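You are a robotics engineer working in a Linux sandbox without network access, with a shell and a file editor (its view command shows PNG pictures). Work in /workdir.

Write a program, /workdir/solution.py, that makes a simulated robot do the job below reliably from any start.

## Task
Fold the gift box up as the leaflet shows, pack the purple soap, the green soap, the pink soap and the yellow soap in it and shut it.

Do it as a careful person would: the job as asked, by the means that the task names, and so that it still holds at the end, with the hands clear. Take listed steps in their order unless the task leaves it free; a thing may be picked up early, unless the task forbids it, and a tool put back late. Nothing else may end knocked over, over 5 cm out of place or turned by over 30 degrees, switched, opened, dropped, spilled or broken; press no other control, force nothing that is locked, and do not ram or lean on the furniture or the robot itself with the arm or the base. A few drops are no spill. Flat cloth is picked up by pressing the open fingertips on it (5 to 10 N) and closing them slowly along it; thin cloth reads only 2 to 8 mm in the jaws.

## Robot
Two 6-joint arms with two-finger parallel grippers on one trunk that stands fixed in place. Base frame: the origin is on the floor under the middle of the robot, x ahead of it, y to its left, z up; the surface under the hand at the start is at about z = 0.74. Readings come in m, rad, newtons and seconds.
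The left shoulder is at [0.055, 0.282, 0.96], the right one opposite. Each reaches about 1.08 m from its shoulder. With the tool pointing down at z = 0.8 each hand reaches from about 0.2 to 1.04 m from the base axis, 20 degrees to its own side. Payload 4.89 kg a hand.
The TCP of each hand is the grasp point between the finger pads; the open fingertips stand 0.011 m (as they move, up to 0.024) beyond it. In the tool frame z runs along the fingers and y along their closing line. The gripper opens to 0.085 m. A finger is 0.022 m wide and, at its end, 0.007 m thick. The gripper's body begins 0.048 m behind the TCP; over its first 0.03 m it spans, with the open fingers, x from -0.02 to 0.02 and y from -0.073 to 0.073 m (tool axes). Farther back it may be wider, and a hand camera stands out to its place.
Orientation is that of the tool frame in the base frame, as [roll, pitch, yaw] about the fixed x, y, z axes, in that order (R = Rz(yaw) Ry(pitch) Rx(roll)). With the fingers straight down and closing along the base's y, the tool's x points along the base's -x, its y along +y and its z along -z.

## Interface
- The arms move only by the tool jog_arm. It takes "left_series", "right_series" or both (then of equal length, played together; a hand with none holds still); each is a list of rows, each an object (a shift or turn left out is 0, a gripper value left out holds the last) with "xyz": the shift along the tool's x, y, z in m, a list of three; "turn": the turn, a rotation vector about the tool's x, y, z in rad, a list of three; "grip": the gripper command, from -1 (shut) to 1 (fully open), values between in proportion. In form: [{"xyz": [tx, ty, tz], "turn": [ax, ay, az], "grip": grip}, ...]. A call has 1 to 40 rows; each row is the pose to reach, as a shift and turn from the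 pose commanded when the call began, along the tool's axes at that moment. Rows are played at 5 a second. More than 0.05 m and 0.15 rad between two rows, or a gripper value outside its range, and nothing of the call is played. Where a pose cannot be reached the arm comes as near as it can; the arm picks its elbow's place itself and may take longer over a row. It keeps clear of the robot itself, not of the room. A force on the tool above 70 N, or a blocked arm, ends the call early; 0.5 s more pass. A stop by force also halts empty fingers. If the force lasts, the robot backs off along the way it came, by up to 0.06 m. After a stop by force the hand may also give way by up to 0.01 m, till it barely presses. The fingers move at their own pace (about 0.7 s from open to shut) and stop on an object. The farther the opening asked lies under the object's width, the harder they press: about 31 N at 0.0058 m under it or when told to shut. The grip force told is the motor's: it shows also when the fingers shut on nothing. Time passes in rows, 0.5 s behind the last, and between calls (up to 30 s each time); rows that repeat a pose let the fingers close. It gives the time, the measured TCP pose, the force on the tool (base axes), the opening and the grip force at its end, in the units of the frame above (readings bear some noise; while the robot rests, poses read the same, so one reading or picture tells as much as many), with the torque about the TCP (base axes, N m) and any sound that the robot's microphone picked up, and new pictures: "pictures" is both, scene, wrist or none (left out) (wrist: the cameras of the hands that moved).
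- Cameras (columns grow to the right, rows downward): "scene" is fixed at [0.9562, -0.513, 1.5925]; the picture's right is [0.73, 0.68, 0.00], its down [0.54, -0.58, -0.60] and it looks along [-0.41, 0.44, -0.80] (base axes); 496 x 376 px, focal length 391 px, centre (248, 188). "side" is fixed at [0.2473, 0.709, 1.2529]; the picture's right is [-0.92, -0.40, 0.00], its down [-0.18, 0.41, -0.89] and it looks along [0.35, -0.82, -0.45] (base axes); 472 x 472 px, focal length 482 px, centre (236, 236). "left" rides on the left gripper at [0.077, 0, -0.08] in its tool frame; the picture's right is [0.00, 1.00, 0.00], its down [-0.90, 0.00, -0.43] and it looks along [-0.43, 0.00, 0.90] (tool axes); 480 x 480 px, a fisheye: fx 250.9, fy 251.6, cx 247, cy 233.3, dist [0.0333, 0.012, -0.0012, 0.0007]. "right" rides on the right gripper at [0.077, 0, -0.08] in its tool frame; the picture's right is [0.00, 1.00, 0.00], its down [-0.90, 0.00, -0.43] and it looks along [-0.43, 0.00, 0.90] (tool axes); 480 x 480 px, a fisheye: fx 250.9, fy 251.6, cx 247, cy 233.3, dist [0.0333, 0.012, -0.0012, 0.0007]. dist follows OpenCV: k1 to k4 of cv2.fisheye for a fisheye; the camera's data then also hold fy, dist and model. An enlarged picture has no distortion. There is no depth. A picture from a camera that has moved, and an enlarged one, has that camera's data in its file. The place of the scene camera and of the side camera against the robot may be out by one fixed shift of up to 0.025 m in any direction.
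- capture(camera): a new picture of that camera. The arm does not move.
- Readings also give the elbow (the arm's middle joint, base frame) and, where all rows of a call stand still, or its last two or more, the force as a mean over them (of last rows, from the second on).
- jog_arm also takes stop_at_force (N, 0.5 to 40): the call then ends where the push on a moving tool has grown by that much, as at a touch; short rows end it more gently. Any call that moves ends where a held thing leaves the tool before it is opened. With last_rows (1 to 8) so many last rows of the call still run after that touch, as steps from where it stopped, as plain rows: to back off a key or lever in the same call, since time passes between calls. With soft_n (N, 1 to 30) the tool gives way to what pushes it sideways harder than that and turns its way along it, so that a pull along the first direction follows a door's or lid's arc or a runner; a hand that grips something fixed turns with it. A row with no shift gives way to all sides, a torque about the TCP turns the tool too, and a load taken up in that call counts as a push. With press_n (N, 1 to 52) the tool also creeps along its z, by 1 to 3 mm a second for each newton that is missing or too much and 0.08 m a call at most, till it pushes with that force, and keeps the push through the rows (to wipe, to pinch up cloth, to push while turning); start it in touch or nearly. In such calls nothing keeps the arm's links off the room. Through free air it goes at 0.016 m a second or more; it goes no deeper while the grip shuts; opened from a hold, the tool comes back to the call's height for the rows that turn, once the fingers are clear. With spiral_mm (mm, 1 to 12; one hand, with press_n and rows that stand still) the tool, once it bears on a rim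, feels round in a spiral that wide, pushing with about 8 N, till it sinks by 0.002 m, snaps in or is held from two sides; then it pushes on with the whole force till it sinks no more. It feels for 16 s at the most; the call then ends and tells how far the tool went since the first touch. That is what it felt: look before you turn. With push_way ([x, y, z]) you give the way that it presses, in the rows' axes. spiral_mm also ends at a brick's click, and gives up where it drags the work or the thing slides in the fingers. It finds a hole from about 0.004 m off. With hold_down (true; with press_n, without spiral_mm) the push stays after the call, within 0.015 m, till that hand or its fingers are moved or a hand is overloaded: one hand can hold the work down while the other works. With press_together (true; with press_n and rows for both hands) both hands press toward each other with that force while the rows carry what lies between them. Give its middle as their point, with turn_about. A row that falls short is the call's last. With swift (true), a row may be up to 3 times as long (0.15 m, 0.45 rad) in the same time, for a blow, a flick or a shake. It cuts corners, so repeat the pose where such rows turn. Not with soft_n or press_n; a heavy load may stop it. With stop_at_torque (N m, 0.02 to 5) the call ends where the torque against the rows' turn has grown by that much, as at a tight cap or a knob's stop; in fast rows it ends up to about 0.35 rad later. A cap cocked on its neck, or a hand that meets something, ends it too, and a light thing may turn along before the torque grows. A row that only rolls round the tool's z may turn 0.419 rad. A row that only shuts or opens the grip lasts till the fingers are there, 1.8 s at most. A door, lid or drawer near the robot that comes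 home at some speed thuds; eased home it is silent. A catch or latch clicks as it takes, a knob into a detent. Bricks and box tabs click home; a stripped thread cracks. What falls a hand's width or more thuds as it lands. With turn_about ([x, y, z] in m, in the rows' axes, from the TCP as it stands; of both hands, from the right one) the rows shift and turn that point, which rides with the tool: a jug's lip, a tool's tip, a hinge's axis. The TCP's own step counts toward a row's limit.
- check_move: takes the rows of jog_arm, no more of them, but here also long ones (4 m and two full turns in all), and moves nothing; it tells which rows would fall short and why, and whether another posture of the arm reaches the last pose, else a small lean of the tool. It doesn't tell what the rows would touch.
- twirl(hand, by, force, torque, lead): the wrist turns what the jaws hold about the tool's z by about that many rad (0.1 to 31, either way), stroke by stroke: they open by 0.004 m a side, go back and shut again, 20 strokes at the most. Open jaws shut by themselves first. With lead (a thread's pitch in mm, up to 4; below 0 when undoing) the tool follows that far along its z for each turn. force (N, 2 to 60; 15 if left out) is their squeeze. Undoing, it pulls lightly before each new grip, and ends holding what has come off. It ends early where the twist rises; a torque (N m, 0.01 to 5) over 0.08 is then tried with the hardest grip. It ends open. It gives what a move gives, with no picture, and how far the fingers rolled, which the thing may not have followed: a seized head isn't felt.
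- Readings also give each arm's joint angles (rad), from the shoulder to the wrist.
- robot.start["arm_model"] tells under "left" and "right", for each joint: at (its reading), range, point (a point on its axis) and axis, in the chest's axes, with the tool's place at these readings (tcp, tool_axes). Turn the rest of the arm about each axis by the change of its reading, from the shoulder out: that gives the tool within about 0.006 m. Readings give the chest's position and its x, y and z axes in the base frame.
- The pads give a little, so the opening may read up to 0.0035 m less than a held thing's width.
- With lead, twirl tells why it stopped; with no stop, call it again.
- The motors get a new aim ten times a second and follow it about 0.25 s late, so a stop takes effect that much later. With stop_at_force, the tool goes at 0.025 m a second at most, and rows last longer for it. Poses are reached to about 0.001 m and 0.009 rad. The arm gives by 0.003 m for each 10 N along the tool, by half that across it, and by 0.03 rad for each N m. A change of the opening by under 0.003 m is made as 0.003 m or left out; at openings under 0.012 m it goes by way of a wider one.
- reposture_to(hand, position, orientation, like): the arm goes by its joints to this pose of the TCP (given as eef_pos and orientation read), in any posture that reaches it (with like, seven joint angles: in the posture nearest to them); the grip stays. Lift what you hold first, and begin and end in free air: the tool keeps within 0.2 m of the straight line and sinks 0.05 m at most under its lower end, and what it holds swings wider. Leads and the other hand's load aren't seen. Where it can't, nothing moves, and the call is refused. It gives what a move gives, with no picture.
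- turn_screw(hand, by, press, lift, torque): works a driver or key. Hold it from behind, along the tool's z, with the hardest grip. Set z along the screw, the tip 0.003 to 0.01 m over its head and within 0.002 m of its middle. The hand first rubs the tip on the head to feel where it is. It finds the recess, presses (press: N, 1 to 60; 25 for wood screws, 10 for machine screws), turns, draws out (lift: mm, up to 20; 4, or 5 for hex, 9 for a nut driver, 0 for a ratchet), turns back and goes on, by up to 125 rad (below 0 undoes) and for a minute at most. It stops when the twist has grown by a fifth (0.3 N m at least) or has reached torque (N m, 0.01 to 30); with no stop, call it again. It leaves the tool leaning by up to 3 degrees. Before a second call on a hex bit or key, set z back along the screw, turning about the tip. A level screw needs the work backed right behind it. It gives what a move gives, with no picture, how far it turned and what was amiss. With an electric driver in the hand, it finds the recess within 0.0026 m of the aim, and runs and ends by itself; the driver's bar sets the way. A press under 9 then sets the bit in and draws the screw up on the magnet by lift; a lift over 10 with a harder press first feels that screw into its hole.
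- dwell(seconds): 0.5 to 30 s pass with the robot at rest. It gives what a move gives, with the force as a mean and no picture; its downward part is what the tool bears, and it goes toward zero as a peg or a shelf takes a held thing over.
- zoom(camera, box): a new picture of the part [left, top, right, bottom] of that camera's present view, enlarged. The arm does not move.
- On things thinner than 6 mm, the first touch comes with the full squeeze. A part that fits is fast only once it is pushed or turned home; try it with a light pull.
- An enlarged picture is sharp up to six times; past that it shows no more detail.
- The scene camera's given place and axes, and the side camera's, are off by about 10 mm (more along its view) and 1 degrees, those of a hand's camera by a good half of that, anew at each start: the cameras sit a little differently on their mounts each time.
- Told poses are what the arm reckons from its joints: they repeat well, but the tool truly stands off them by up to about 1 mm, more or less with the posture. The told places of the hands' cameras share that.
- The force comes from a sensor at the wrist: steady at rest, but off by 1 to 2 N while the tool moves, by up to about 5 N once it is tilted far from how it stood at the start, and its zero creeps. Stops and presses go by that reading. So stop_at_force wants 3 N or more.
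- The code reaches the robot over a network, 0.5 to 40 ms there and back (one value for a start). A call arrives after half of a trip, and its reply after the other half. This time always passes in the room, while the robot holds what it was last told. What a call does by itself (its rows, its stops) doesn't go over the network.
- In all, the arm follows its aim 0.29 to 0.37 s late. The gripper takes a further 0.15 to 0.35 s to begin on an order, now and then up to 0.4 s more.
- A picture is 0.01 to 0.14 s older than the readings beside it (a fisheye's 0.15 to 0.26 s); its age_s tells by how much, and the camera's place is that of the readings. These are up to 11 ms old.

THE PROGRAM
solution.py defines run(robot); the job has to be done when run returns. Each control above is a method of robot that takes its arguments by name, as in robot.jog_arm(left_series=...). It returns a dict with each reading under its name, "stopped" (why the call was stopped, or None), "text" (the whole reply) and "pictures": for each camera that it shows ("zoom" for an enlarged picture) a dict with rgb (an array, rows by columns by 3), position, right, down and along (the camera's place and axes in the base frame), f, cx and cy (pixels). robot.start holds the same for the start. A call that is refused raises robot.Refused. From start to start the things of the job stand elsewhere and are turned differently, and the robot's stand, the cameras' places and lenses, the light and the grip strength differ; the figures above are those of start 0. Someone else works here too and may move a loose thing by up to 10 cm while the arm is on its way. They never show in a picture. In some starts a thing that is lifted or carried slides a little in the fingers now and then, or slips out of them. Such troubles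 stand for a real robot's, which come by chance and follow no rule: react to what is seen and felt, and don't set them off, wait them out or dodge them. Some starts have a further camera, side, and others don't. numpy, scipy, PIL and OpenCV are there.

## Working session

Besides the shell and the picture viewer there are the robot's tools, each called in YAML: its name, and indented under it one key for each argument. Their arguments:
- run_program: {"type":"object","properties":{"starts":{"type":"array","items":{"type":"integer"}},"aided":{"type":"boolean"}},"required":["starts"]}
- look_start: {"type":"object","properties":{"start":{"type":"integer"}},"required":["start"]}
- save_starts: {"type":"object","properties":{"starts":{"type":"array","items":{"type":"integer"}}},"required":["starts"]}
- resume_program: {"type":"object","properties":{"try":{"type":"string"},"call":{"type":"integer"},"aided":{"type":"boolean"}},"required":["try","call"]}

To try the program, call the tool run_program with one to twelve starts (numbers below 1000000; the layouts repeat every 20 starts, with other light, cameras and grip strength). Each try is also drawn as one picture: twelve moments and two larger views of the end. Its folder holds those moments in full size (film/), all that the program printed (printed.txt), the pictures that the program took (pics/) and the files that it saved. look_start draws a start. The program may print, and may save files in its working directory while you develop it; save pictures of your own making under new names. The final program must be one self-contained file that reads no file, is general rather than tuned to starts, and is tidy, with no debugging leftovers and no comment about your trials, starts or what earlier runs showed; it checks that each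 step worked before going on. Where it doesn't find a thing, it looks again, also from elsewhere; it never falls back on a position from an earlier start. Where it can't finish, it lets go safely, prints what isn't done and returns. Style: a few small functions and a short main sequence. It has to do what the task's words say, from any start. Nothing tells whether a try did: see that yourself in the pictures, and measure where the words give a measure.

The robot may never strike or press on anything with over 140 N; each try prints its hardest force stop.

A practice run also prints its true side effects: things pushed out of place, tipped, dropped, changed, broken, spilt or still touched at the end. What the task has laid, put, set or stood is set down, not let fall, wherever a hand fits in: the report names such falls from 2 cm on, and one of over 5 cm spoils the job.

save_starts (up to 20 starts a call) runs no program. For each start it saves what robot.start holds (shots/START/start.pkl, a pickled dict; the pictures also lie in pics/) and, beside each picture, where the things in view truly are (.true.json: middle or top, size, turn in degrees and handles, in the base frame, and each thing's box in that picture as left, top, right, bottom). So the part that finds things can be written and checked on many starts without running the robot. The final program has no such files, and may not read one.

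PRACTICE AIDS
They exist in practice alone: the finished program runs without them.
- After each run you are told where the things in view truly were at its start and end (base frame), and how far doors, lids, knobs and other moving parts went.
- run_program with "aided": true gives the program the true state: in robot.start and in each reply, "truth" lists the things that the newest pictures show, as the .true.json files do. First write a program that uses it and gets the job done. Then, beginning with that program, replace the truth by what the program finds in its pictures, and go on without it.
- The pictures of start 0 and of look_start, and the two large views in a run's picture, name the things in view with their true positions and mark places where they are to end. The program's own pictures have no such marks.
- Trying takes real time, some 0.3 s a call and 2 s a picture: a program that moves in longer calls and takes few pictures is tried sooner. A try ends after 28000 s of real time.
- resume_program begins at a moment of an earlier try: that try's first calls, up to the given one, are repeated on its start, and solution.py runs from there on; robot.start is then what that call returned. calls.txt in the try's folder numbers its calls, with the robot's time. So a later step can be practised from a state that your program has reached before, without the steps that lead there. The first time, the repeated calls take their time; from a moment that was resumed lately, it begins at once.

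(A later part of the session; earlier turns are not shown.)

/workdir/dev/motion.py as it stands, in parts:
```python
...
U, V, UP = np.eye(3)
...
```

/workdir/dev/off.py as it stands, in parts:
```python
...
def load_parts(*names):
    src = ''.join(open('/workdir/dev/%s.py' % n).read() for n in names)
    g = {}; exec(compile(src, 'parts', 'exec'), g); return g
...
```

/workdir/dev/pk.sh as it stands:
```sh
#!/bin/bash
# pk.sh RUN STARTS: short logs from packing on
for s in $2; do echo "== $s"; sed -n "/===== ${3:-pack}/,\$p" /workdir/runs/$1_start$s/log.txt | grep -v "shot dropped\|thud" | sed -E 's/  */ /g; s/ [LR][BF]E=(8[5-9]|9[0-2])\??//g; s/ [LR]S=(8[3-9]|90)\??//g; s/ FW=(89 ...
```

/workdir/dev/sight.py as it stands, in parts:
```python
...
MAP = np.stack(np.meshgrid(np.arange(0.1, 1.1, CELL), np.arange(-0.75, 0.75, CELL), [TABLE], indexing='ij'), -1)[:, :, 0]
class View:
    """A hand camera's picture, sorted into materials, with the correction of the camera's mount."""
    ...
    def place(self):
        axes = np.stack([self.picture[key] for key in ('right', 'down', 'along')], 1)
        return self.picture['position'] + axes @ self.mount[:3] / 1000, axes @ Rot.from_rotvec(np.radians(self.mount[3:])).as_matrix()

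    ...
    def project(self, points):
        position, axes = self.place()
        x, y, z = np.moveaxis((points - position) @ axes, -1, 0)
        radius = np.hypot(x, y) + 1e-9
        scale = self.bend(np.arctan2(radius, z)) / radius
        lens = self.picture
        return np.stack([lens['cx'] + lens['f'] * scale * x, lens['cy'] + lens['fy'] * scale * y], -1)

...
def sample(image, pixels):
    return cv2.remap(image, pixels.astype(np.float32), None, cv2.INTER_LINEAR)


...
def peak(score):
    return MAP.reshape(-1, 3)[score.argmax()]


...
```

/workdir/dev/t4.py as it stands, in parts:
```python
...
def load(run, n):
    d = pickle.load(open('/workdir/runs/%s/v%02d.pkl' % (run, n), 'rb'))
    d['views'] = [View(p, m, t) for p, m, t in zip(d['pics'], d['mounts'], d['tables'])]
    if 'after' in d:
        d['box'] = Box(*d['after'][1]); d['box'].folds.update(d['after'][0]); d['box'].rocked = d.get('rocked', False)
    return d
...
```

```bash
cd /workdir; dev/pk.sh 050 "161 168 176"
```

```text
== 161
320 ===== pack
326 v31 ok err [0 0] 0 back=34 | BW=30 lid=4
326 holds loose ['purple', 'green', 'pink', 'yellow'] BW=30 lid=4
331 v32 purple top20 r0 err [-1 -1] -1 z10 tilt 0
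333 down 42 True l [-143 -412 4] gap 55.8
339 INJECT purple [-36 -82 0 ]
340 soaps (-108, -142, 10, 180)
347 v33 ok err [0 0] 0 back=34 | BW=30 lid=5
347 holds loose ['purple', 'green', 'pink', 'yellow'] BW=30 lid=5
352 v34 purple top20 r0 err [-2 -1] -3 z10 tilt 180
354 down 42 True l [-95 -155 4] gap 55.8
360 v35 ok err [1 0] -0 back=30 | BW=30 lid=5?
362 set l [-31 -31 6] gap 42.5
369 v36 ok err [0 0] 0 back=34 | BW=30 lid=5
369 v37 purple top20 r0 err [0 -0] 0 z12 tilt 180
369 holds ('purple', -32.0, -29.0) loose ['green', 'pink', 'yellow'] BW=30 lid=5
374 v38 green top20 r0 err [-0 -1] -1 z10 tilt 0
376 down 42 True l [-29 -386 5] gap 55.1
382 INJECT green [34 -75 0 ]
383 soaps (-31, -30, 12, 180) (-32, -142, 21, 90)
390 v39 ok err [0 0] 0 back=34 | BW=30 lid=5
390 v40 purple top20 r1 err [0 -1 ] 1 z12 tilt 180
390 v41 pink NONE r32.3
390 holds ('purple', -32.0, -29.0) ('pink', -19.0, -26.0) loose ['green', 'pink', 'yellow'] BW=30 lid=5
395 v42 pink NONE r32.3
406 v43 ok err [0 0] 0 back=34 | BW=30 lid=5
406 v44 purple top20 r1 err [0 -1] 1 z12 tilt 180
406 holds ('purple', -32.0, -29.0) loose ['green', 'pink', 'yellow'] BW=30 lid=5
411 v45 pink NONE r32.3
422 v46 ok err [0 0] 0 back=34 | BW=30 lid=5
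422 v47 purple top20 r1 err [1 -0] 0 z12 tilt 180
422 v48 pink NONE r32.3
422 holds ('purple', -31.0, -29.0) ('pink', -22.0, -34.0) loose ['green', 'pink', 'yellow'] BW=30 lid=5
427 v49 pink NONE r32.3
436 v50 ok err [1 0] 0 back=34 | BW=30 lid=5
436 v51 purple top20 r1 err [0 -1 ] 1 z12 tilt 180
436 holds ('purple', -32.0, -29.0) loose ['green', 'pink', 'yellow'] BW=30 lid=5
441 v52 green top42 r0 err [-0 -0] 0 z21 tilt 90
443 down 20 True l [-31 -141 26] gap 32.3
448 set l [-0 -185 26] gap 20.1
458 v53 ok err [0 0] 0 back=34 | BW=30 lid=5
458 v54 purple top20 r1 err [0 -1 ] 0 z12 tilt 180
458 holds ('purple', -31.0, -29.0) loose ['green', 'pink', 'yellow'] BW=30 lid=5
463 v55 green top20 r0 err [-1 -1] -1 z10 tilt 180
466 v56 green top20 r0 err [-0 -1] -1 z10 tilt 180
468 down 42 True l [-2 -184 5] gap 55.1
475 v57 ok err [1 1] -0 back=34 | BW=30 lid=5?
477 set l [30 -31 6] gap 42.2
484 v58 ok err [0 0] 0 back=34 | BW=30 lid=5
484 v59 purple top20 r1 err [0 -1 ] 1 z12 tilt 180
484 v60 green top20 r1 err [-0 -1] -0 z12 tilt 180
484 holds ('purple', -31.0, -29.0) ('green', 31.0, -28.0) loose ['pink', 'yellow'] BW=30 lid=5
490 v61 yellow top20 r0 err [-2 -1] -1 z10 tilt 0
492 down 42 True r [-207 240 4] gap 55.1
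498 INJECT yellow [-28 72 0 ]
499 soaps (-32, -30, 12, 180) (30, -32, 12, 180) (30, 38, 12, 180)
505 v62 ok err [-0 1 ] -0 back=24 | BW=25 lid=5? RBE=84
505 v63 purple top20 r0 err [0 -1] -1 z12 tilt 180
505 v64 green top20 r1 err [0 -1] 0 z12 tilt 180
505 v65 yellow top20 r1 err [1 -0] 1 z12 tilt 180
505 holds ('purple', -31.0, -30.0) ('green', 31.0, -33.0) ('yellow', 31.0, 36.0) loose ['pink'] BW=25 lid=5? R
511 v66 pink NONE r32.3
531 v67 ok err [0 0] -0 back=30 | BW=25 lid=5 RBE=84
531 v68 purple top20 r1 err [0 -1] 0 z12 tilt 180
531 v69 green top20 r0 err [0 -1] 0 z12 tilt 180
531 v70 pink NONE r32.3
531 v71 yellow top20 r1 err [0 -1 ] 2 z12 tilt 180
531 holds ('purple', -31.0, -30.0) ('green', 31.0, -33.0) ('pink', -18.0, -24.0) ('yellow', 32.0, 37.0) loose 
536 v72 pink NONE r1.3
545 v73 ok err [0 0] -0 back=30 | BW=25 lid=5 RBE=84
545 v74 purple top20 r0 err [0 -1] -0 z12 tilt 180
545 v75 green top20 r0 err [0 -1] -0 z12 tilt 180
545 v76 yellow top20 r1 err [0 -0] 2 z12 tilt 180
545 holds ('purple', -31.0, -30.0) ('green', 31.0, -32.0) ('yellow', 32.0, 37.0) loose ['pink'] BW=25 lid=5 RB
550 v77 pink NONE r1.1
559 v78 ok err [0 1 ] 0 back=30 | BW=25 lid=5 RBE=84
559 v79 purple top20 r1 err [0 -1] 0 z12 tilt 180
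559 v80 green top20 r0 err [0 -2] 0 z12 tilt 180
559 v81 yellow top20 r1 err [0 -1] 1 z12 tilt 180
559 holds ('purple', -31.0, -30.0) ('green', 31.0, -32.0) ('yellow', 32.0, 37.0) loose ['pink'] BW=25 lid=5 RB
564 v82 pink NONE r1.1
575 v83 ok err [0 0] 0 back=30 | BW=25 lid=5 RBE=84
575 v84 purple top20 r1 err [0 -1] -0 z12 tilt 180
575 v85 green top20 r0 err [0 -2 ] -0 z12 tilt 180
575 v86 pink NONE r32.3
575 v87 yellow top20 r1 err [0 -1] 2 z12 tilt 180
575 holds ('purple', -31.0, -30.0) ('green', 31.0, -32.0) ('pink', -18.0, -36.0) ('yellow', 31.0, 37.0) loose 
575 ===== shut
579 v88 ok err [0 2 ] -0 back=27 lid=9 | BW=25? lid=5? RBE=84
582 upright r [-1 87 152 ] gap 0.0
590 top l [0 -55 56] gap 0.0
598 v89 ok err [-0 3 ] -0 lid=91 | BW=88 lid=92 flap=88
602 DONE
== 168
322 ===== pack
328 v31 ok err [0 0] -0 back=33 | BW=29 lid=4
328 holds loose ['purple', 'green', 'pink', 'yellow'] BW=29 lid=4
333 v32 purple top20 r0 err [-1 -1] -1 z10 tilt 0
336 v33 purple top20 r0 err [-1 -1] 2 z10 tilt 0
338 down 42 True l [-107 -386 4] gap 55.5
344 INJECT purple [-31 -33 0 ]
345 soaps (-28, -31, 12, 0)
352 v34 ok err [0 0] -0 back=33 | BW=29 lid=4
352 v35 purple top20 r0 err [-0 0] -0 z12 tilt 0
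352 v36 pink NONE r32.3
352 holds ('purple', -28.0, -31.0) ('pink', -26.0, -17.0) loose ['green', 'pink', 'yellow'] BW=29 lid=4
357 v37 pink NONE r32.3
368 v38 ok err [0 1] -0 back=33 | BW=29 lid=4
368 v39 purple top20 r1 err [-0 -0] -0 z12 tilt 0
368 v40 pink NONE r32.3
368 holds ('purple', -28.0, -31.0) ('pink', -22.0, -18.0) loose ['green', 'pink', 'yellow'] BW=29 lid=4
373 v41 pink NONE r32.3
384 v42 ok err [0 0] -0 back=33 | BW=29 lid=4
384 v43 purple top20 r0 err [-0 -0] -0 z12 tilt 0
384 v44 pink NONE r32.3
384 holds ('purple', -28.0, -31.0) ('pink', -26.0, -17.0) loose ['green', 'pink', 'yellow'] BW=29 lid=4
389 v45 pink NONE r32.3
400 v46 ok err [0 0] -0 back=33 | BW=29 lid=4
400 v47 purple top20 r0 err [-0 -0] -0 z12 tilt 0
400 v48 pink NONE r32.3
400 holds ('purple', -28.0, -31.0) ('pink', -26.0, -14.0) loose ['green', 'pink', 'yellow'] BW=29 lid=4
405 v49 green top20 r0 err [-1 -0] -0 z10 tilt 0
407 down 42 True l [77 -392 5] gap 55.1
413 INJECT green [37 -33 0 ]
414 soaps (-28, -31, 12, 0) (38, -32, 12, 0)
421 v50 ok err [1 0] -0 back=33 | BW=29 lid=4
421 v51 purple top20 r0 err [-0 -0] -0 z12 tilt 0
421 v52 green top20 r1 err [-0 -1] -0 z12 tilt 0
421 v53 pink NONE r32.3
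421 holds ('purple', -28.0, -31.0) ('green', 38.0, -31.0) ('pink', -26.0, -17.0) loose ['pink', 'yellow'] BW=2
427 v54 yellow top20 r0 err [-2 0] -1 z10 tilt 0
429 down 42 True r [69 413 5] gap 55.1
435 INJECT yellow [26 66 0 ]
436 soaps (-29, -31, 12, 0) (36, -32, 12, 0) (-19, 66, 28, 90)
443 v55 ok err [0 0] 0 back=25 | BW=26 lid=5?
443 v56 purple top20 r0 err [-0 0 ] -1 z12 tilt 0
443 v57 green top20 r1 err [-0 -1 ] -1 z12 tilt 0
443 v58 pink NONE r32.3
443 v59 yellow top42 r0 err [0 0] -0 z28 tilt 90
443 holds ('purple', -27.0, -31.0) ('green', 39.0, -31.0) ('pink', -17.0, -25.0) ('yellow', -18.0, 65.0) loose
449 v60 yellow top42 r0 err [-0 -4] -1 z28 tilt 90
451 down 20 False l [-15 55 26] gap 33.3
456 set l [0 -184 25] gap 20.0
466 v61 ok err [0 1] 0 back=30 | BW=26? lid=5?
466 v62 purple top20 r0 err [-0 -0] 0 z12 tilt 0
466 v63 green top20 r1 err [-0 -2 ] -1 z12 tilt 0
466 v64 pink NONE r32.3
466 holds ('purple', -27.0, -31.0) ('green', 38.0, -31.0) ('pink', -29.0, -14.0) loose ['pink', 'yellow'] BW=2
471 v65 yellow top20 r0 err [5 -0] -0 z22 tilt 134
473 down 42 True l [-6 -175 5] gap 54.8
479 v66 ok err [1 0] 0 back=30 | BW=26 lid=5?
481 set l [31 37 7] gap 42.2
488 v67 ok err [0 0] 0 back=30 | BW=26 lid=5
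488 v68 purple top20 r0 err [-0 -0] 0 z12 tilt 0
488 v69 green top20 r0 err [-0 -2 ] -1 z12 tilt 0
488 v70 pink NONE r32.3
488 v71 yellow top20 r0 err [-0 -0] 1 z12 tilt 180
488 holds ('purple', -27.0, -31.0) ('green', 39.0, -31.0) ('pink', -29.0, -13.0) ('yellow', 31.0, 37.0) loose 
493 v72 pink NONE r32.3
513 v73 ok err [1 1] 0 back=30 | BW=26 lid=5
513 v74 purple top20 r0 err [-0 -0] 0 z12 tilt 0
513 v75 green top20 r0 err [-0 -2] -1 z12 tilt 0
513 v76 pink NONE r32.3
513 v77 yellow top20 r0 err [-0 -0] 1 z12 tilt 180
513 holds ('purple', -27.0, -31.0) ('green', 38.0, -31.0) ('pink', -29.0, -13.0) ('yellow', 32.0, 37.0) loose 
518 v78 pink NONE r0.5
527 v79 ok err [0 1 ] 0 back=30 | BW=26 lid=5
527 v80 purple top20 r0 err [-0 -0] -0 z12 tilt 0
527 v81 green top20 r0 err [-0 -2] -0 z12 tilt 0
527 v82 pink NONE r32.3
527 v83 yellow top20 r0 err [-0 -0] 0 z12 tilt 180
527 holds ('purple', -27.0, -31.0) ('green', 38.0, -31.0) ('pink', -25.0, -17.0) ('yellow', 32.0, 37.0) loose 
527 ===== shut
531 v84 ok err [1 2] 0 back=25 lid=9 | BW=26? lid=5?
534 upright r [-0 87 153 ] gap 0.0
542 top l [0 -54 56] gap 0.0
550 v85 ok err [0 1] 0 lid=90 | BW=88 lid=92 flap=88
554 DONE
== 176
320 ===== pack
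326 v31 ok err [2 1] -0 back=32 | BW=29 lid=3
326 holds loose ['purple', 'green', 'pink', 'yellow'] BW=29 lid=3
332 v32 purple top20 r1 err [-3 0] -0 z10 tilt 0
335 v33 purple top20 r1 err [-4 1] -0 z10 tilt 0
337 down 42 True l [90 435 4] gap 54.7
343 INJECT purple [31 75 0 ]
344 soaps (-11, 44, 12, 180)
350 v34 ok err [1 0] -0 back=27 | BW=26 lid=4?
350 v35 purple top20 r1 err [-0 0] -1 z12 tilt 180
350 v36 pink NONE r32.3
350 holds ('purple', -11.0, 43.0) ('pink', -10.0, 61.0) loose ['purple', 'green', 'pink', 'yellow'] BW=26 lid=
356 v37 purple top20 r0 err [-2 -0] -1 z12 tilt 180
359 down 42 True r [-9 42 4] gap 55.3
366 v38 ok err [2 1] 0 back=29 | BW=26 lid=4?
368 set r [-31 -32 4] gap 41.9
375 v39 ok err [2 1] -0 back=30 | BW=26 lid=4
375 v40 purple top20 r1 err [-2 1] -1 z12 tilt 180
375 v41 pink NONE r32.3
375 holds ('purple', -30.0, -31.0) ('pink', -21.0, -47.0) loose ['green', 'pink', 'yellow'] BW=26 lid=4
380 v42 pink NONE r32.3
391 v43 ok err [2 0] -0 back=30 | BW=26 lid=4
391 v44 purple top20 r1 err [-1 1 ] -1 z12 tilt 180
391 v45 pink NONE r32.3
391 holds ('purple', -30.0, -31.0) ('pink', -17.0, -31.0) loose ['green', 'pink', 'yellow'] BW=26 lid=4
396 v46 pink NONE r32.3
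405 v47 ok err [1 0] 0 back=30 | BW=26 lid=4
405 v48 purple top20 r1 err [-2 0] -1 z12 tilt 180
405 holds ('purple', -29.0, -31.0) loose ['green', 'pink', 'yellow'] BW=26 lid=4
410 v49 pink NONE r1.2
421 v50 ok err [2 1] 0 back=30 | BW=26 lid=4
421 v51 purple top20 r1 err [-2 1] -1 z12 tilt 180
421 v52 pink NONE r32.3
421 holds ('purple', -30.0, -31.0) ('pink', -25.0, -47.0) loose ['green', 'pink', 'yellow'] BW=26 lid=4
427 v53 green top20 r0 err [-2 1] -1 z10 tilt 0
429 down 42 True l [-104 416 5] gap 54.7
435 INJECT green [-36 64 0 ]
436 soaps (-32, -33, 12, 180) (29, 16, 12, 180)
442 v54 ok err [1 1] -0 back=27 | BW=26 lid=4?
442 v55 purple top20 r1 err [-0 0] 0 z12 tilt 180
442 v56 green NONE r3.7
442 v57 pink NONE r32.3
442 holds ('purple', -30.0, -32.0) ('green', 37.0, 24.0) ('pink', -27.0, -15.0) loose ['green', 'pink', 'yello
448 v58 green top20 r0 err [-2 0] -2 z12 tilt 180
450 down 42 True r [33 16 5] gap 55.6
456 v59 ok err [1 0] -0 back=25 | BW=26 lid=4?
458 set r [30 37 5] gap 41.9
465 v60 ok err [2 1] -0 back=30 | BW=26 lid=4
465 v61 purple top20 r1 err [-1 1] -1 z12 tilt 180
465 v62 green top20 r0 err [-2 0] -0 z12 tilt 180
465 v63 pink NONE r32.3
465 holds ('purple', -30.0, -31.0) ('green', 32.0, 39.0) ('pink', -21.0, -43.0) loose ['pink', 'yellow'] BW=26
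470 v64 yellow top20 r0 err [-2 0] 2 z10 tilt 0
472 down 42 True r [-87 -361 5] gap 54.7
478 INJECT yellow [28 -55 0 ]
479 soaps (-32, -32, 12, 180) (30, 45, 12, 180) (32, -14, 22, 159)
486 v65 ok err [2 1] -0 back=30 | BW=26 lid=4
486 v66 purple top20 r0 err [-2 1] -1 z12 tilt 180
486 v67 green top20 r2 err [-2 3] 0 z12 tilt 180
486 v68 yellow top20 r1 err [-2 2] 1 z22 tilt 159
486 holds ('purple', -30.0, -31.0) ('green', 32.0, 49.0) ('yellow', 34.0, -12.0) loose ['green', 'pink', 'yell
491 v69 yellow top20 r1 err [-0 -1] -1 z22 tilt 159
494 down 42 True r [32 -15 5] gap 55.3
500 v70 ok err [2 1] -0 back=31 | BW=26 lid=4?
502 set r [30 -31 5] gap 41.9
509 v71 ok err [2 1] -0 back=30 | BW=26 lid=4
509 v72 purple top20 r1 err [-2 1] -1 z12 tilt 180
509 v73 green top20 r0 err [-2 0] 0 z12 tilt 180
509 v74 pink NONE r32.3
509 v75 yellow top20 r0 err [-1 2] 0 z12 tilt 180
509 holds ('purple', -30.0, -31.0) ('green', 32.0, 46.0) ('pink', -20.0, -19.0) ('yellow', 32.0, -27.0) loose 
514 v76 green top20 r0 err [-2 -0] 0 z12 tilt 180
516 down 42 True r [33 44 5] gap 54.7
522 v77 ok err [1 0] -0 back=26 | BW=26 lid=4?
524 set r [31 37 5] gap 41.9
531 v78 ok err [2 1] -0 back=30 | BW=26 lid=4
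531 v79 purple top20 r1 err [-2 1] -1 z12 tilt 180
531 v80 green top20 r1 err [-1 1] 1 z12 tilt 180
531 v81 pink NONE r32.3
531 v82 yellow top20 r1 err [-2 2] -0 z12 tilt 180
531 holds ('purple', -30.0, -31.0) ('green', 32.0, 38.0) ('pink', -25.0, -47.0) ('yellow', 32.0, -27.0) loose 
536 v83 pink NONE r32.3
556 v84 ok err [2 0] -0 back=30 | BW=26 lid=4
556 v85 purple top20 r1 err [-2 1] -1 z12 tilt 180
556 v86 green top20 r1 err [-2 0] 0 z12 tilt 180
556 v87 pink NONE r32.3
556 v88 yellow top20 r0 err [-2 1] 0 z12 tilt 180
556 holds ('purple', -30.0, -31.0) ('green', 33.0, 37.0) ('pink', -17.0, -39.0) ('yellow', 32.0, -27.0) loose 
561 v89 pink NONE r32.3
570 v90 ok err [2 1 ] -0 back=30 | BW=26 lid=4
570 v91 purple top20 r1 err [-2 1] -1 z12 tilt 180
570 v92 green top20 r1 err [-2 1] 2 z12 tilt 180
570 v93 yellow top20 r0 err [-2 1] 0 z12 tilt 180
570 holds ('purple', -30.0, -31.0) ('green', 32.0, 38.0) ('yellow', 32.0, -27.0) loose ['pink'] BW=26 lid=4
575 v94 pink NONE r32.3
586 v95 ok err [2 0] -0 back=30 | BW=26 lid=4
586 v96 purple top20 r1 err [-2 1] -1 z12 tilt 180
586 v97 green top20 r0 err [-2 1] 0 z12 tilt 180
586 v98 pink NONE r32.3
586 v99 yellow top20 r0 err [-1 1] 0 z12 tilt 180
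586 holds ('purple', -30.0, -31.0) ('green', 33.0, 38.0) ('pink', -16.0, -19.0) ('yellow', 32.0, -27.0) loose 
586 ===== shut
590 v100 ok err [1 0] -0 back=29 lid=0 | BW=26? lid=4?
593 upright l [-0 88 152] gap 0.0
601 top r [-0 -55 56] gap 0.0
609 v101 ok err [1 0] -0 lid=89 | BW=88 lid=92 flap=88
613 DONE
```

```bash
cd /workdir/dev; cat t8.py t11.py off.py; python3 t11.py 050_start168:35 050_start176:40 050_start161:63
```

```text
from t4 import *
ims = []
for a in sys.argv[1:]:
    run, n = a.split(':'); d = load(run, int(n)); v = d['views'][0]
    im = v.picture['rgb'][..., ::-1].copy(); m = im.copy(); m[v.masks[d['colour']] > 0] = (255, 0, 255)
    ims.append(np.vstack([im[:330], m[:330]])); print(a, fit_soap(v, d['colour']), STAT.get('soap'))
cv2.imwrite('t.png', np.hstack(ims))
from t4 import *
COL = {'table': (0, 160, 0), 'card': (0, 120, 255), 'white': (255, 255, 255), 'purple': (200, 0, 120), 'green': (0, 255, 160), 'pink': (200, 150, 255), 'yellow': (0, 255, 255)}
ims = []
for a in sys.argv[1:]:
    run, n = a.split(':'); d = load(run, int(n)); v = d['views'][0]
    im = overlay(v, d['box'], scale=1) if 'box' in d else v.picture['rgb'][..., ::-1].copy()
    m = np.zeros_like(im)
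    for k, c in COL.items(): m[v.masks[k] > 0] = c
    m[(v.masks['backdrop'] > 0) & (v.masks['table'] == 0)] = (200, 160, 0)
    ims.append(np.vstack([im[40:380], m[40:380]]))
cv2.imwrite('t.png', np.hstack(ims))
import pickle, sys, time
def load_parts(*names):
    src = ''.join(open('/workdir/dev/%s.py' % n).read() for n in names)
    g = {}; exec(compile(src, 'parts', 'exec'), g); return g
import numpy as np
REF = {'gift box': (0,0), 'gift box lid': (0, 207.65), 'gift box lid flap': (0, 305.5), 'gift box inner wall': (0, -162.4), 'gift box wall top': (0, -134), 'gift box front wall': (0, -105.55), 'gift box back wall': (0, 105.6)}
PIV = {'gift box lid': 131.7, 'gift box lid flap': 283.6, 'gift box inner wall': -136.4, 'gift box wall top': -131.6, 'gift box front wall': -79.5, 'gift box back wall': 79.5}
def true_pose(truths):
    T = {t['name']: t for t in truths}
    P = [(0, T['gift box']['centre'][:2])] + [(v, T[k]['pivot'][:2]) for k, v in PIV.items() if k in T] + [(REF[k][1], T[k]['centre'][:2]) for k in ('gift box lid', 'gift box lid flap', 'gift box wall top', 'gift box front wall', 'gift box back wall') if k in T]
    v = np.array([p[0] for p in P]) / 1000; X = np.array([p[1] for p in P])
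    d = ((v - v.mean()) @ (X - X.mean(0))); d /= np.linalg.norm(d)
    o = X.mean(0) - v.mean() * d
    return o[0], o[1], np.degrees(np.arctan2(d[1], d[0]))
STARTS = (0, 1, 2, 4, 6, 7, 13, 15, 16, 18)
def data(s): return pickle.load(open('/workdir/runs/031_start%d/data.pkl' % s, 'rb'))
```

View /workdir/dev/t.png

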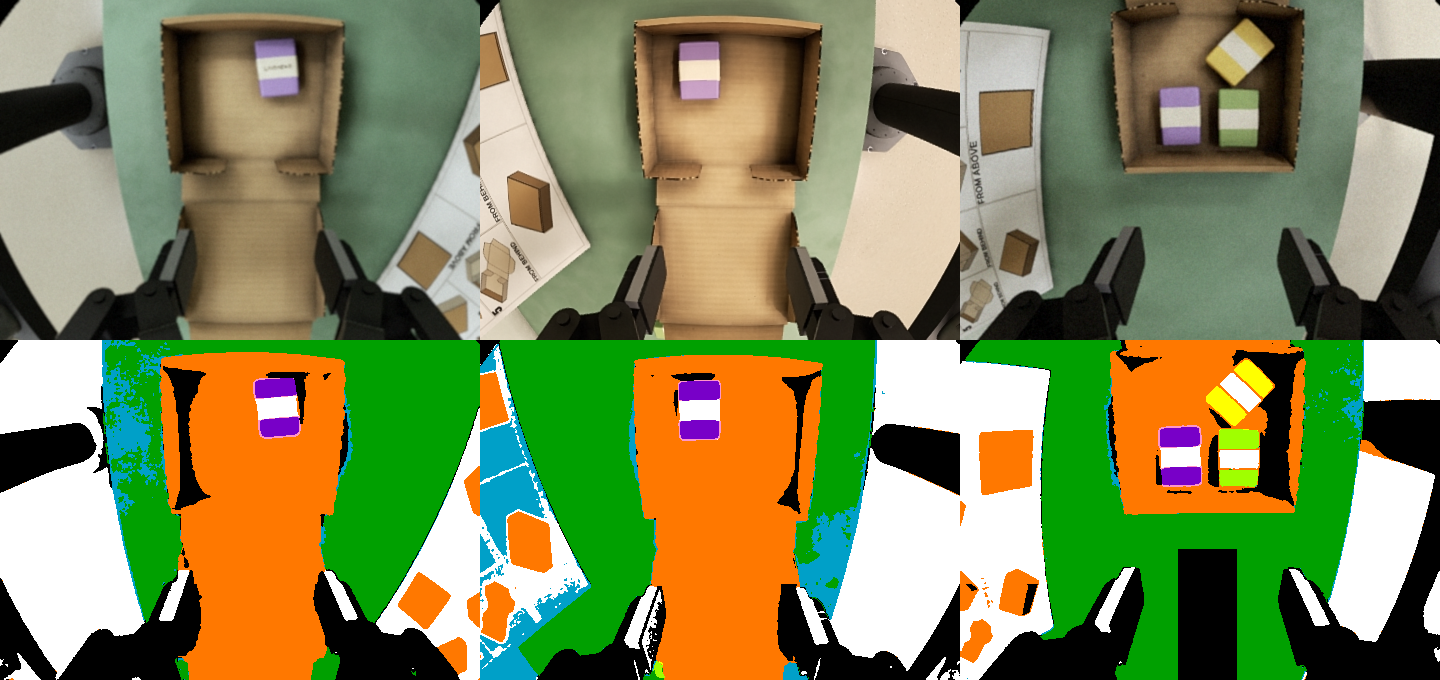

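```bash
cd /workdir/dev; cat t4.py; cat t16.py; cat t17.py; ls ../runs | awk -F_ '{print $1}' | uniq -c | tail -20
```

```text
from off import *
globals().update(load_parts('motion', 'sight'))
np.set_printoptions(suppress=True, precision=2, linewidth=200)
def load(run, n):
    d = pickle.load(open('/workdir/runs/%s/v%02d.pkl' % (run, n), 'rb'))
    d['views'] = [View(p, m, t) for p, m, t in zip(d['pics'], d['mounts'], d['tables'])]
    if 'after' in d:
        d['box'] = Box(*d['after'][1]); d['box'].folds.update(d['after'][0]); d['box'].rocked = d.get('rocked', False)
    return d
def overlay(view, box, gain=8, scale=1.5):
    im = cv2.resize(view.picture['rgb'][..., ::-1], None, fx=scale, fy=scale, interpolation=cv2.INTER_CUBIC)
    o = box.outlines(); found, normals, pixels = find_edges(view, o, 5)
    P = view.project(np.vstack(o))
    f = lambda p: tuple(np.int32(((p + 0.5) * scale - 0.5) * 16).tolist())
    for p in P[::1]:
        if np.abs(p).max() < 1000: cv2.circle(im, f(p), 8, (255, 0, 0), -1, shift=4)
    for p, q in zip(P[found], pixels): cv2.line(im, f(p), f(p + (q - p) * gain), (0, 0, 255), 1, shift=4)
    return im
if __name__ == '__main__':
    ims = []
    for a in sys.argv[2:]:
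        n, k = map(int, a.split(':')); d = load(sys.argv[1], n)
        ims.append(overlay(d['views'][k], d['box'])[:520] if 'box' in d else cv2.resize(d['pics'][0]['rgb'][..., ::-1], None, fx=1.5, fy=1.5)[:520])
    ims += [ims[0] * 0] * (len(ims) % 2)
    cv2.imwrite('t.png', np.vstack([np.hstack(ims[i:i + 2]) for i in range(0, len(ims), 2)]))
import sys, glob, pickle, json, numpy as np, cv2
from off import load_parts, true_pose
np.set_printoptions(suppress=True, precision=2, linewidth=200)
G = {k: load_parts('motion', k) for k in ('sight_049', 'sight')}
rows = {k: [] for k in G}; names = []
for d in sorted(glob.glob('/workdir/shots/*')):
    s = pickle.load(open(d + '/start.pkl', 'rb'))
    T = []
    for c in ('scene', 'left', 'right', 'side'):
        try: j = json.load(open(d + '/pics/000_%s.true.json' % c)); T += j if isinstance(j, list) else j.get('things', j.get('truth'))
        except FileNotFoundError: pass
    pose = true_pose(T)
    for hand in ('left', 'right'):
        for k, g in G.items():
            v = g['View'](s['pictures'][hand], np.zeros(6)); box = g['Box'](*pose)
            sh = g['painted']([v.project(l) for l in box.outlines()], (480, 480))
            ok = v.picture['rgb'].max(2) > 60; ok[270:] = False
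            soaps = {}
            for t in T:
                if t['name'] == 'soap':
                    m = np.zeros((480, 480), np.uint8); cv2.circle(m, np.int32(v.project(np.array(t['centre']))).tolist(), 30, 1, -1); ok &= m == 0
            a = (cv2.erode(sh, np.ones((13, 13))) > 0) & ok
            b = (cv2.dilate(sh, np.ones((41, 41))) > cv2.dilate(sh, np.ones((15, 15)))) & ok
            if a.sum() < 500: break
            rows[k].append((v.masks['card'][a].mean(), v.masks['backdrop'][a].mean(), v.masks['card'][b].mean(), v.masks['backdrop'][b].mean()))
        else: names.append(d.split('/')[-1] + hand[0])
for k in G:
    A = np.array(rows[k]); print(k, len(A))
    for i, sg, n in ((0, 1, 'card as card'), (1, -1, 'card as backdrop'), (2, -1, 'ring as card'), (3, 1, 'ring as backdrop')):
        o = np.argsort(sg * A[:, i])[:6]; print('  ', n, ' '.join('%s:%.2f' % (names[j], A[j, i]) for j in o))
# replays find_things on the saved survey and skim views
import sys, glob, pickle, numpy as np
from multiprocessing import Pool
from off import load_parts, true_pose
np.set_printoptions(suppress=True, precision=1, linewidth=200)
G = {k: load_parts('motion', k, 'job') for k in ('sight_045', 'sight')}
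def one(f):
    d = pickle.load(open(f, 'rb')); out = []
    for k, g in G.items():
        mounts = [np.zeros(6), np.zeros(6)]; views = []
        for i, p in enumerate(d['pics']): views.append(g['View'](p, mounts[i % 2], views[i % 2].table if i > 1 else None))
        if not np.allclose(d['mounts'][0], d['mounts'][6]):
            for i in range(6, 10): views[i].mount = mounts[(i + 1) % 2]
        box = g['Box'](0.6, 0, -90); box.search(views[2:4])
        soaps = np.array([g['spot_soap'](views[:6], c)[:2] for c in g['SOAPS']]) * 1000
        bare = sum(v.plan('table') for v in views[:6]) > 0.5
        home = g['work_place'](box, bare)
        mis = box.fit(views, (), mounts)
        out.append((np.array([len(mis), 100 * np.median(np.abs(mis)), box.covered(views, {'table': 1}) / 10, *-box.local(np.array(d['truth']['gift box']['centre']))[:2], home.origin[0] * 1000]), soaps))
    return f[14:-8], out
if __name__ == '__main__':
    with Pool(2) as p: R = p.map(one, sorted(sum([glob.glob('/workdir/runs/%s_start*/v00.pkl' % r) for r in ('039', '040', '045')], [])))
    for n, (a, b) in R:
        if np.abs(a[0] - b[0])[3:].max() > 1 or np.abs(a[1] - b[1]).max() > 8 or b[0][0] < 0.9 * a[0][0]: print(n, a[0], b[0], np.abs(a[1] - b[1]).max())
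    for i in (0, 1): A = np.array([r[1][i][0] for r in R]); print(len(A), A.mean(0), A.min(0), A.max(0))
      1 028
      1 029
      1 030
     10 031
      4 032
      3 033
      2 034
      1 035
      1 036
      6 037
      1 038
      8 039
     11 040
      1 041
      1 042
      1 043
      1 044
      8 045
      8 049
      8 050
```

```bash
cd /workdir/dev; cat > t22.py <<'E'
# votes of true and false soap spots, by opening size
import sys, glob, pickle, numpy as np, cv2
from multiprocessing import Pool
from off import load_parts
g = load_parts('motion', 'sight'); globals().update(g)
np.set_printoptions(suppress=True, precision=3, linewidth=200)
S = 'purple', 'green', 'pink', 'yellow'
def votes(views, colour, k):
    out = 0
    for view in views:
        rays = view.place()[0] - MAP; st = rays[..., 2] / np.linalg.norm(rays, axis=2)
        m = cv2.morphologyEx(view.masks[colour], cv2.MORPH_OPEN, np.ones((k, k)))
        out = out + cv2.GaussianBlur(sample(m, view.project(MAP + UP * 0.018)) * st ** 3, (0, 0), 7)
    return out
def survey(f):
    d = pickle.load(open(f, 'rb')); views = []
    for i, p in enumerate(d['pics'][:6]): views.append(View(p, np.zeros(6), views[i % 2].table if i > 1 else None))
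    res = []
    for k in (1, 3, 5):
        r = []
        for c in S:
            v = votes(views, c, k); p = peak(v)
            r.append((v.max(), v[np.linalg.norm(MAP - p, axis=2) > 0.1].max()))
        res.append(r)
    return res
def single(f):
    d = pickle.load(open(f, 'rb'))
    if 'colour' not in d or not d['truth']: return None
    view = View(d['pics'][0], d['mounts'][0], d['tables'][0])
    res = []
    V1 = {c: votes([view], c, 5) for c in S}
    for k in (1, 3, 5):
        r = []
        for c in S:
            v = votes([view], c, k); i = v.argmax(); p = peak(v)
            near = min(np.hypot(*(p[:2] - t['centre'][:2])) for t in d['truth']) < 0.035
            own = near and max(S, key=lambda o: V1[o].ravel()[i]) == c
            r.append((v.max(), own, near))
        res.append(r)
    return f[14:-4], res
if __name__ == '__main__':
    with Pool(2) as p:
        A = np.array(p.map(survey, sorted(sum([glob.glob('/workdir/runs/%s_start*/v00.pkl' % r) for r in ('039', '040', '045', '049', '050')], []))))
        for i, k in enumerate((1, 3, 5)): print('survey k', k, 'min true', A[:, i, :, 0].min(0), 'max false', A[:, i, :, 1].max(0))
        fs = sorted(sum([glob.glob('/workdir/runs/%s_start*/v*.pkl' % r) for r in ('049', '050')], []))[::3]
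        R = [r for r in p.map(single, fs) if r]
    B = np.array([r[1] for r in R], float); print(len(R))
    for i, k in enumerate((1, 3, 5)):
        for j, c in enumerate(S):
            v, own, near = B[:, i, j].T
            o = np.argsort(-v * (own == 0))[:3]
            print('k', k, c, 'false', ' '.join('%s:%.3f%s' % (R[n][0], v[n], 'n' * int(near[n])) for n in o), ' true pct', np.percentile(v[own > 0], [5, 25, 50]))
E
time python3 t22.py
```

```text
survey k 1 min true [0.169 0.293 0.157 0.24 ] max false [0.026 0.376 0.068 0.159]
survey k 3 min true [0.167 0.29  0.156 0.231] max false [0.025 0.264 0.033 0.158]
survey k 5 min true [0.156 0.278 0.148 0.192] max false [0.025 0.193 0.033 0.155]
145
k 1 purple false 049_start141/v36:0.191n 049_start141/v39:0.059n 049_start141/v45:0.219n  true pct [0.046 0.178 0.218]
k 1 green false 050_start163/v57:0.030n 050_start173/v34:0.013 049_start152/v02:0.009n  true pct [0.039 0.105 0.188]
k 1 pink false 049_start141/v54:0.056n 050_start164/v59:0.049n 050_start179/v88:0.048n  true pct [0.055 0.138 0.184]
k 1 yellow false 050_start171/v92:0.023n 050_start179/v73:0.015n 050_start171/v71:0.014n  true pct [0.025 0.166 0.194]
k 3 purple false 049_start141/v36:0.191n 049_start141/v39:0.058n 049_start141/v45:0.218n  true pct [0.046 0.178 0.218]
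k 3 green false 050_start173/v34:0.013 050_start163/v45:0.009 049_start145/v34:0.004  true pct [0.037 0.101 0.188]
k 3 pink false 049_start141/v54:0.056n 050_start173/v37:0.036n 050_start176/v42:0.019n  true pct [0.031 0.073 0.178]
k 3 yellow false 050_start176/v42:0.023 049_start147/v45:0.008 050_start173/v46:0.006  true pct [0.032 0.177 0.194]
k 5 purple false 049_start141/v36:0.190n 049_start141/v39:0.050n 049_start141/v45:0.218n  true pct [0.042 0.178 0.217]
k 5 green false 050_start173/v34:0.013 050_start163/v45:0.007 049_start141/v45:0.113n  true pct [0.035 0.101 0.185]
k 5 pink false 049_start141/v54:0.055n 050_start173/v37:0.030n 049_start141/v45:0.187n  true pct [0.028 0.072 0.178]
k 5 yellow false 050_start176/v42:0.022 050_start173/v46:0.006 049_start147/v45:0.003  true pct [0.031 0.177 0.192]
real	0m56.621s
user	1m35.473s
sys	0m2.907s
```

```bash
cd /workdir/dev; cat > t23.py <<'E'
from t22 import *
if __name__ == '__main__':
    fs = sorted(sum([glob.glob('/workdir/runs/%s_start*/v00.pkl' % r) for r in ('039', '040', '045', '049', '050')], []))
    with Pool(2) as p: A = np.array(p.map(survey, fs))
    for i, k in enumerate((1, 3, 5)):
        for j, c in enumerate(S):
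            q = A[:, i, j, 1] / A[:, i, j, 0]; print(k, c, *['%s:%.2f(%.2f)' % (fs[n][14:-8], q[n], A[n, i, j, 0]) for n in np.argsort(-q)[:4]])
E
python3 t23.py; python3 t11.py 049_start141:54 050_start173:37 050_start176:42
```

```text
1 purple 040_start17:0.06(0.47) 040_start19:0.05(0.33) 049_start147:0.05(0.33) 045_start122:0.05(0.44)
1 green 045_start136:0.78(0.48) 039_start8:0.69(0.31) 049_start141:0.43(0.41) 040_start15:0.17(0.39)
1 pink 039_start6:0.13(0.21) 049_start145:0.12(0.58) 049_start143:0.10(0.28) 039_start0:0.09(0.54)
1 yellow 045_start136:0.53(0.30) 040_start17:0.07(0.49) 050_start176:0.06(0.55) 049_start145:0.06(0.36)
3 purple 040_start10:0.06(0.40) 049_start147:0.06(0.32) 040_start17:0.05(0.46) 040_start19:0.05(0.33)
3 green 045_start136:0.56(0.47) 039_start8:0.48(0.30) 049_start141:0.27(0.40) 039_start6:0.06(0.48)
3 pink 039_start6:0.07(0.21) 049_start145:0.06(0.58) 045_start136:0.06(0.35) 050_start168:0.05(0.54)
3 yellow 045_start136:0.55(0.29) 040_start17:0.07(0.49) 049_start145:0.06(0.35) 040_start19:0.05(0.67)
5 purple 049_start147:0.06(0.31) 040_start10:0.06(0.38) 049_start150:0.05(0.35) 045_start122:0.05(0.41)
5 green 045_start136:0.41(0.46) 049_start141:0.28(0.38) 039_start8:0.24(0.30) 049_start145:0.06(0.30)
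5 pink 039_start6:0.07(0.21) 049_start145:0.06(0.57) 045_start136:0.05(0.34) 050_start168:0.05(0.53)
5 yellow 045_start136:0.66(0.24) 040_start17:0.06(0.47) 050_start163:0.06(0.57) 050_start173:0.05(0.48)
```

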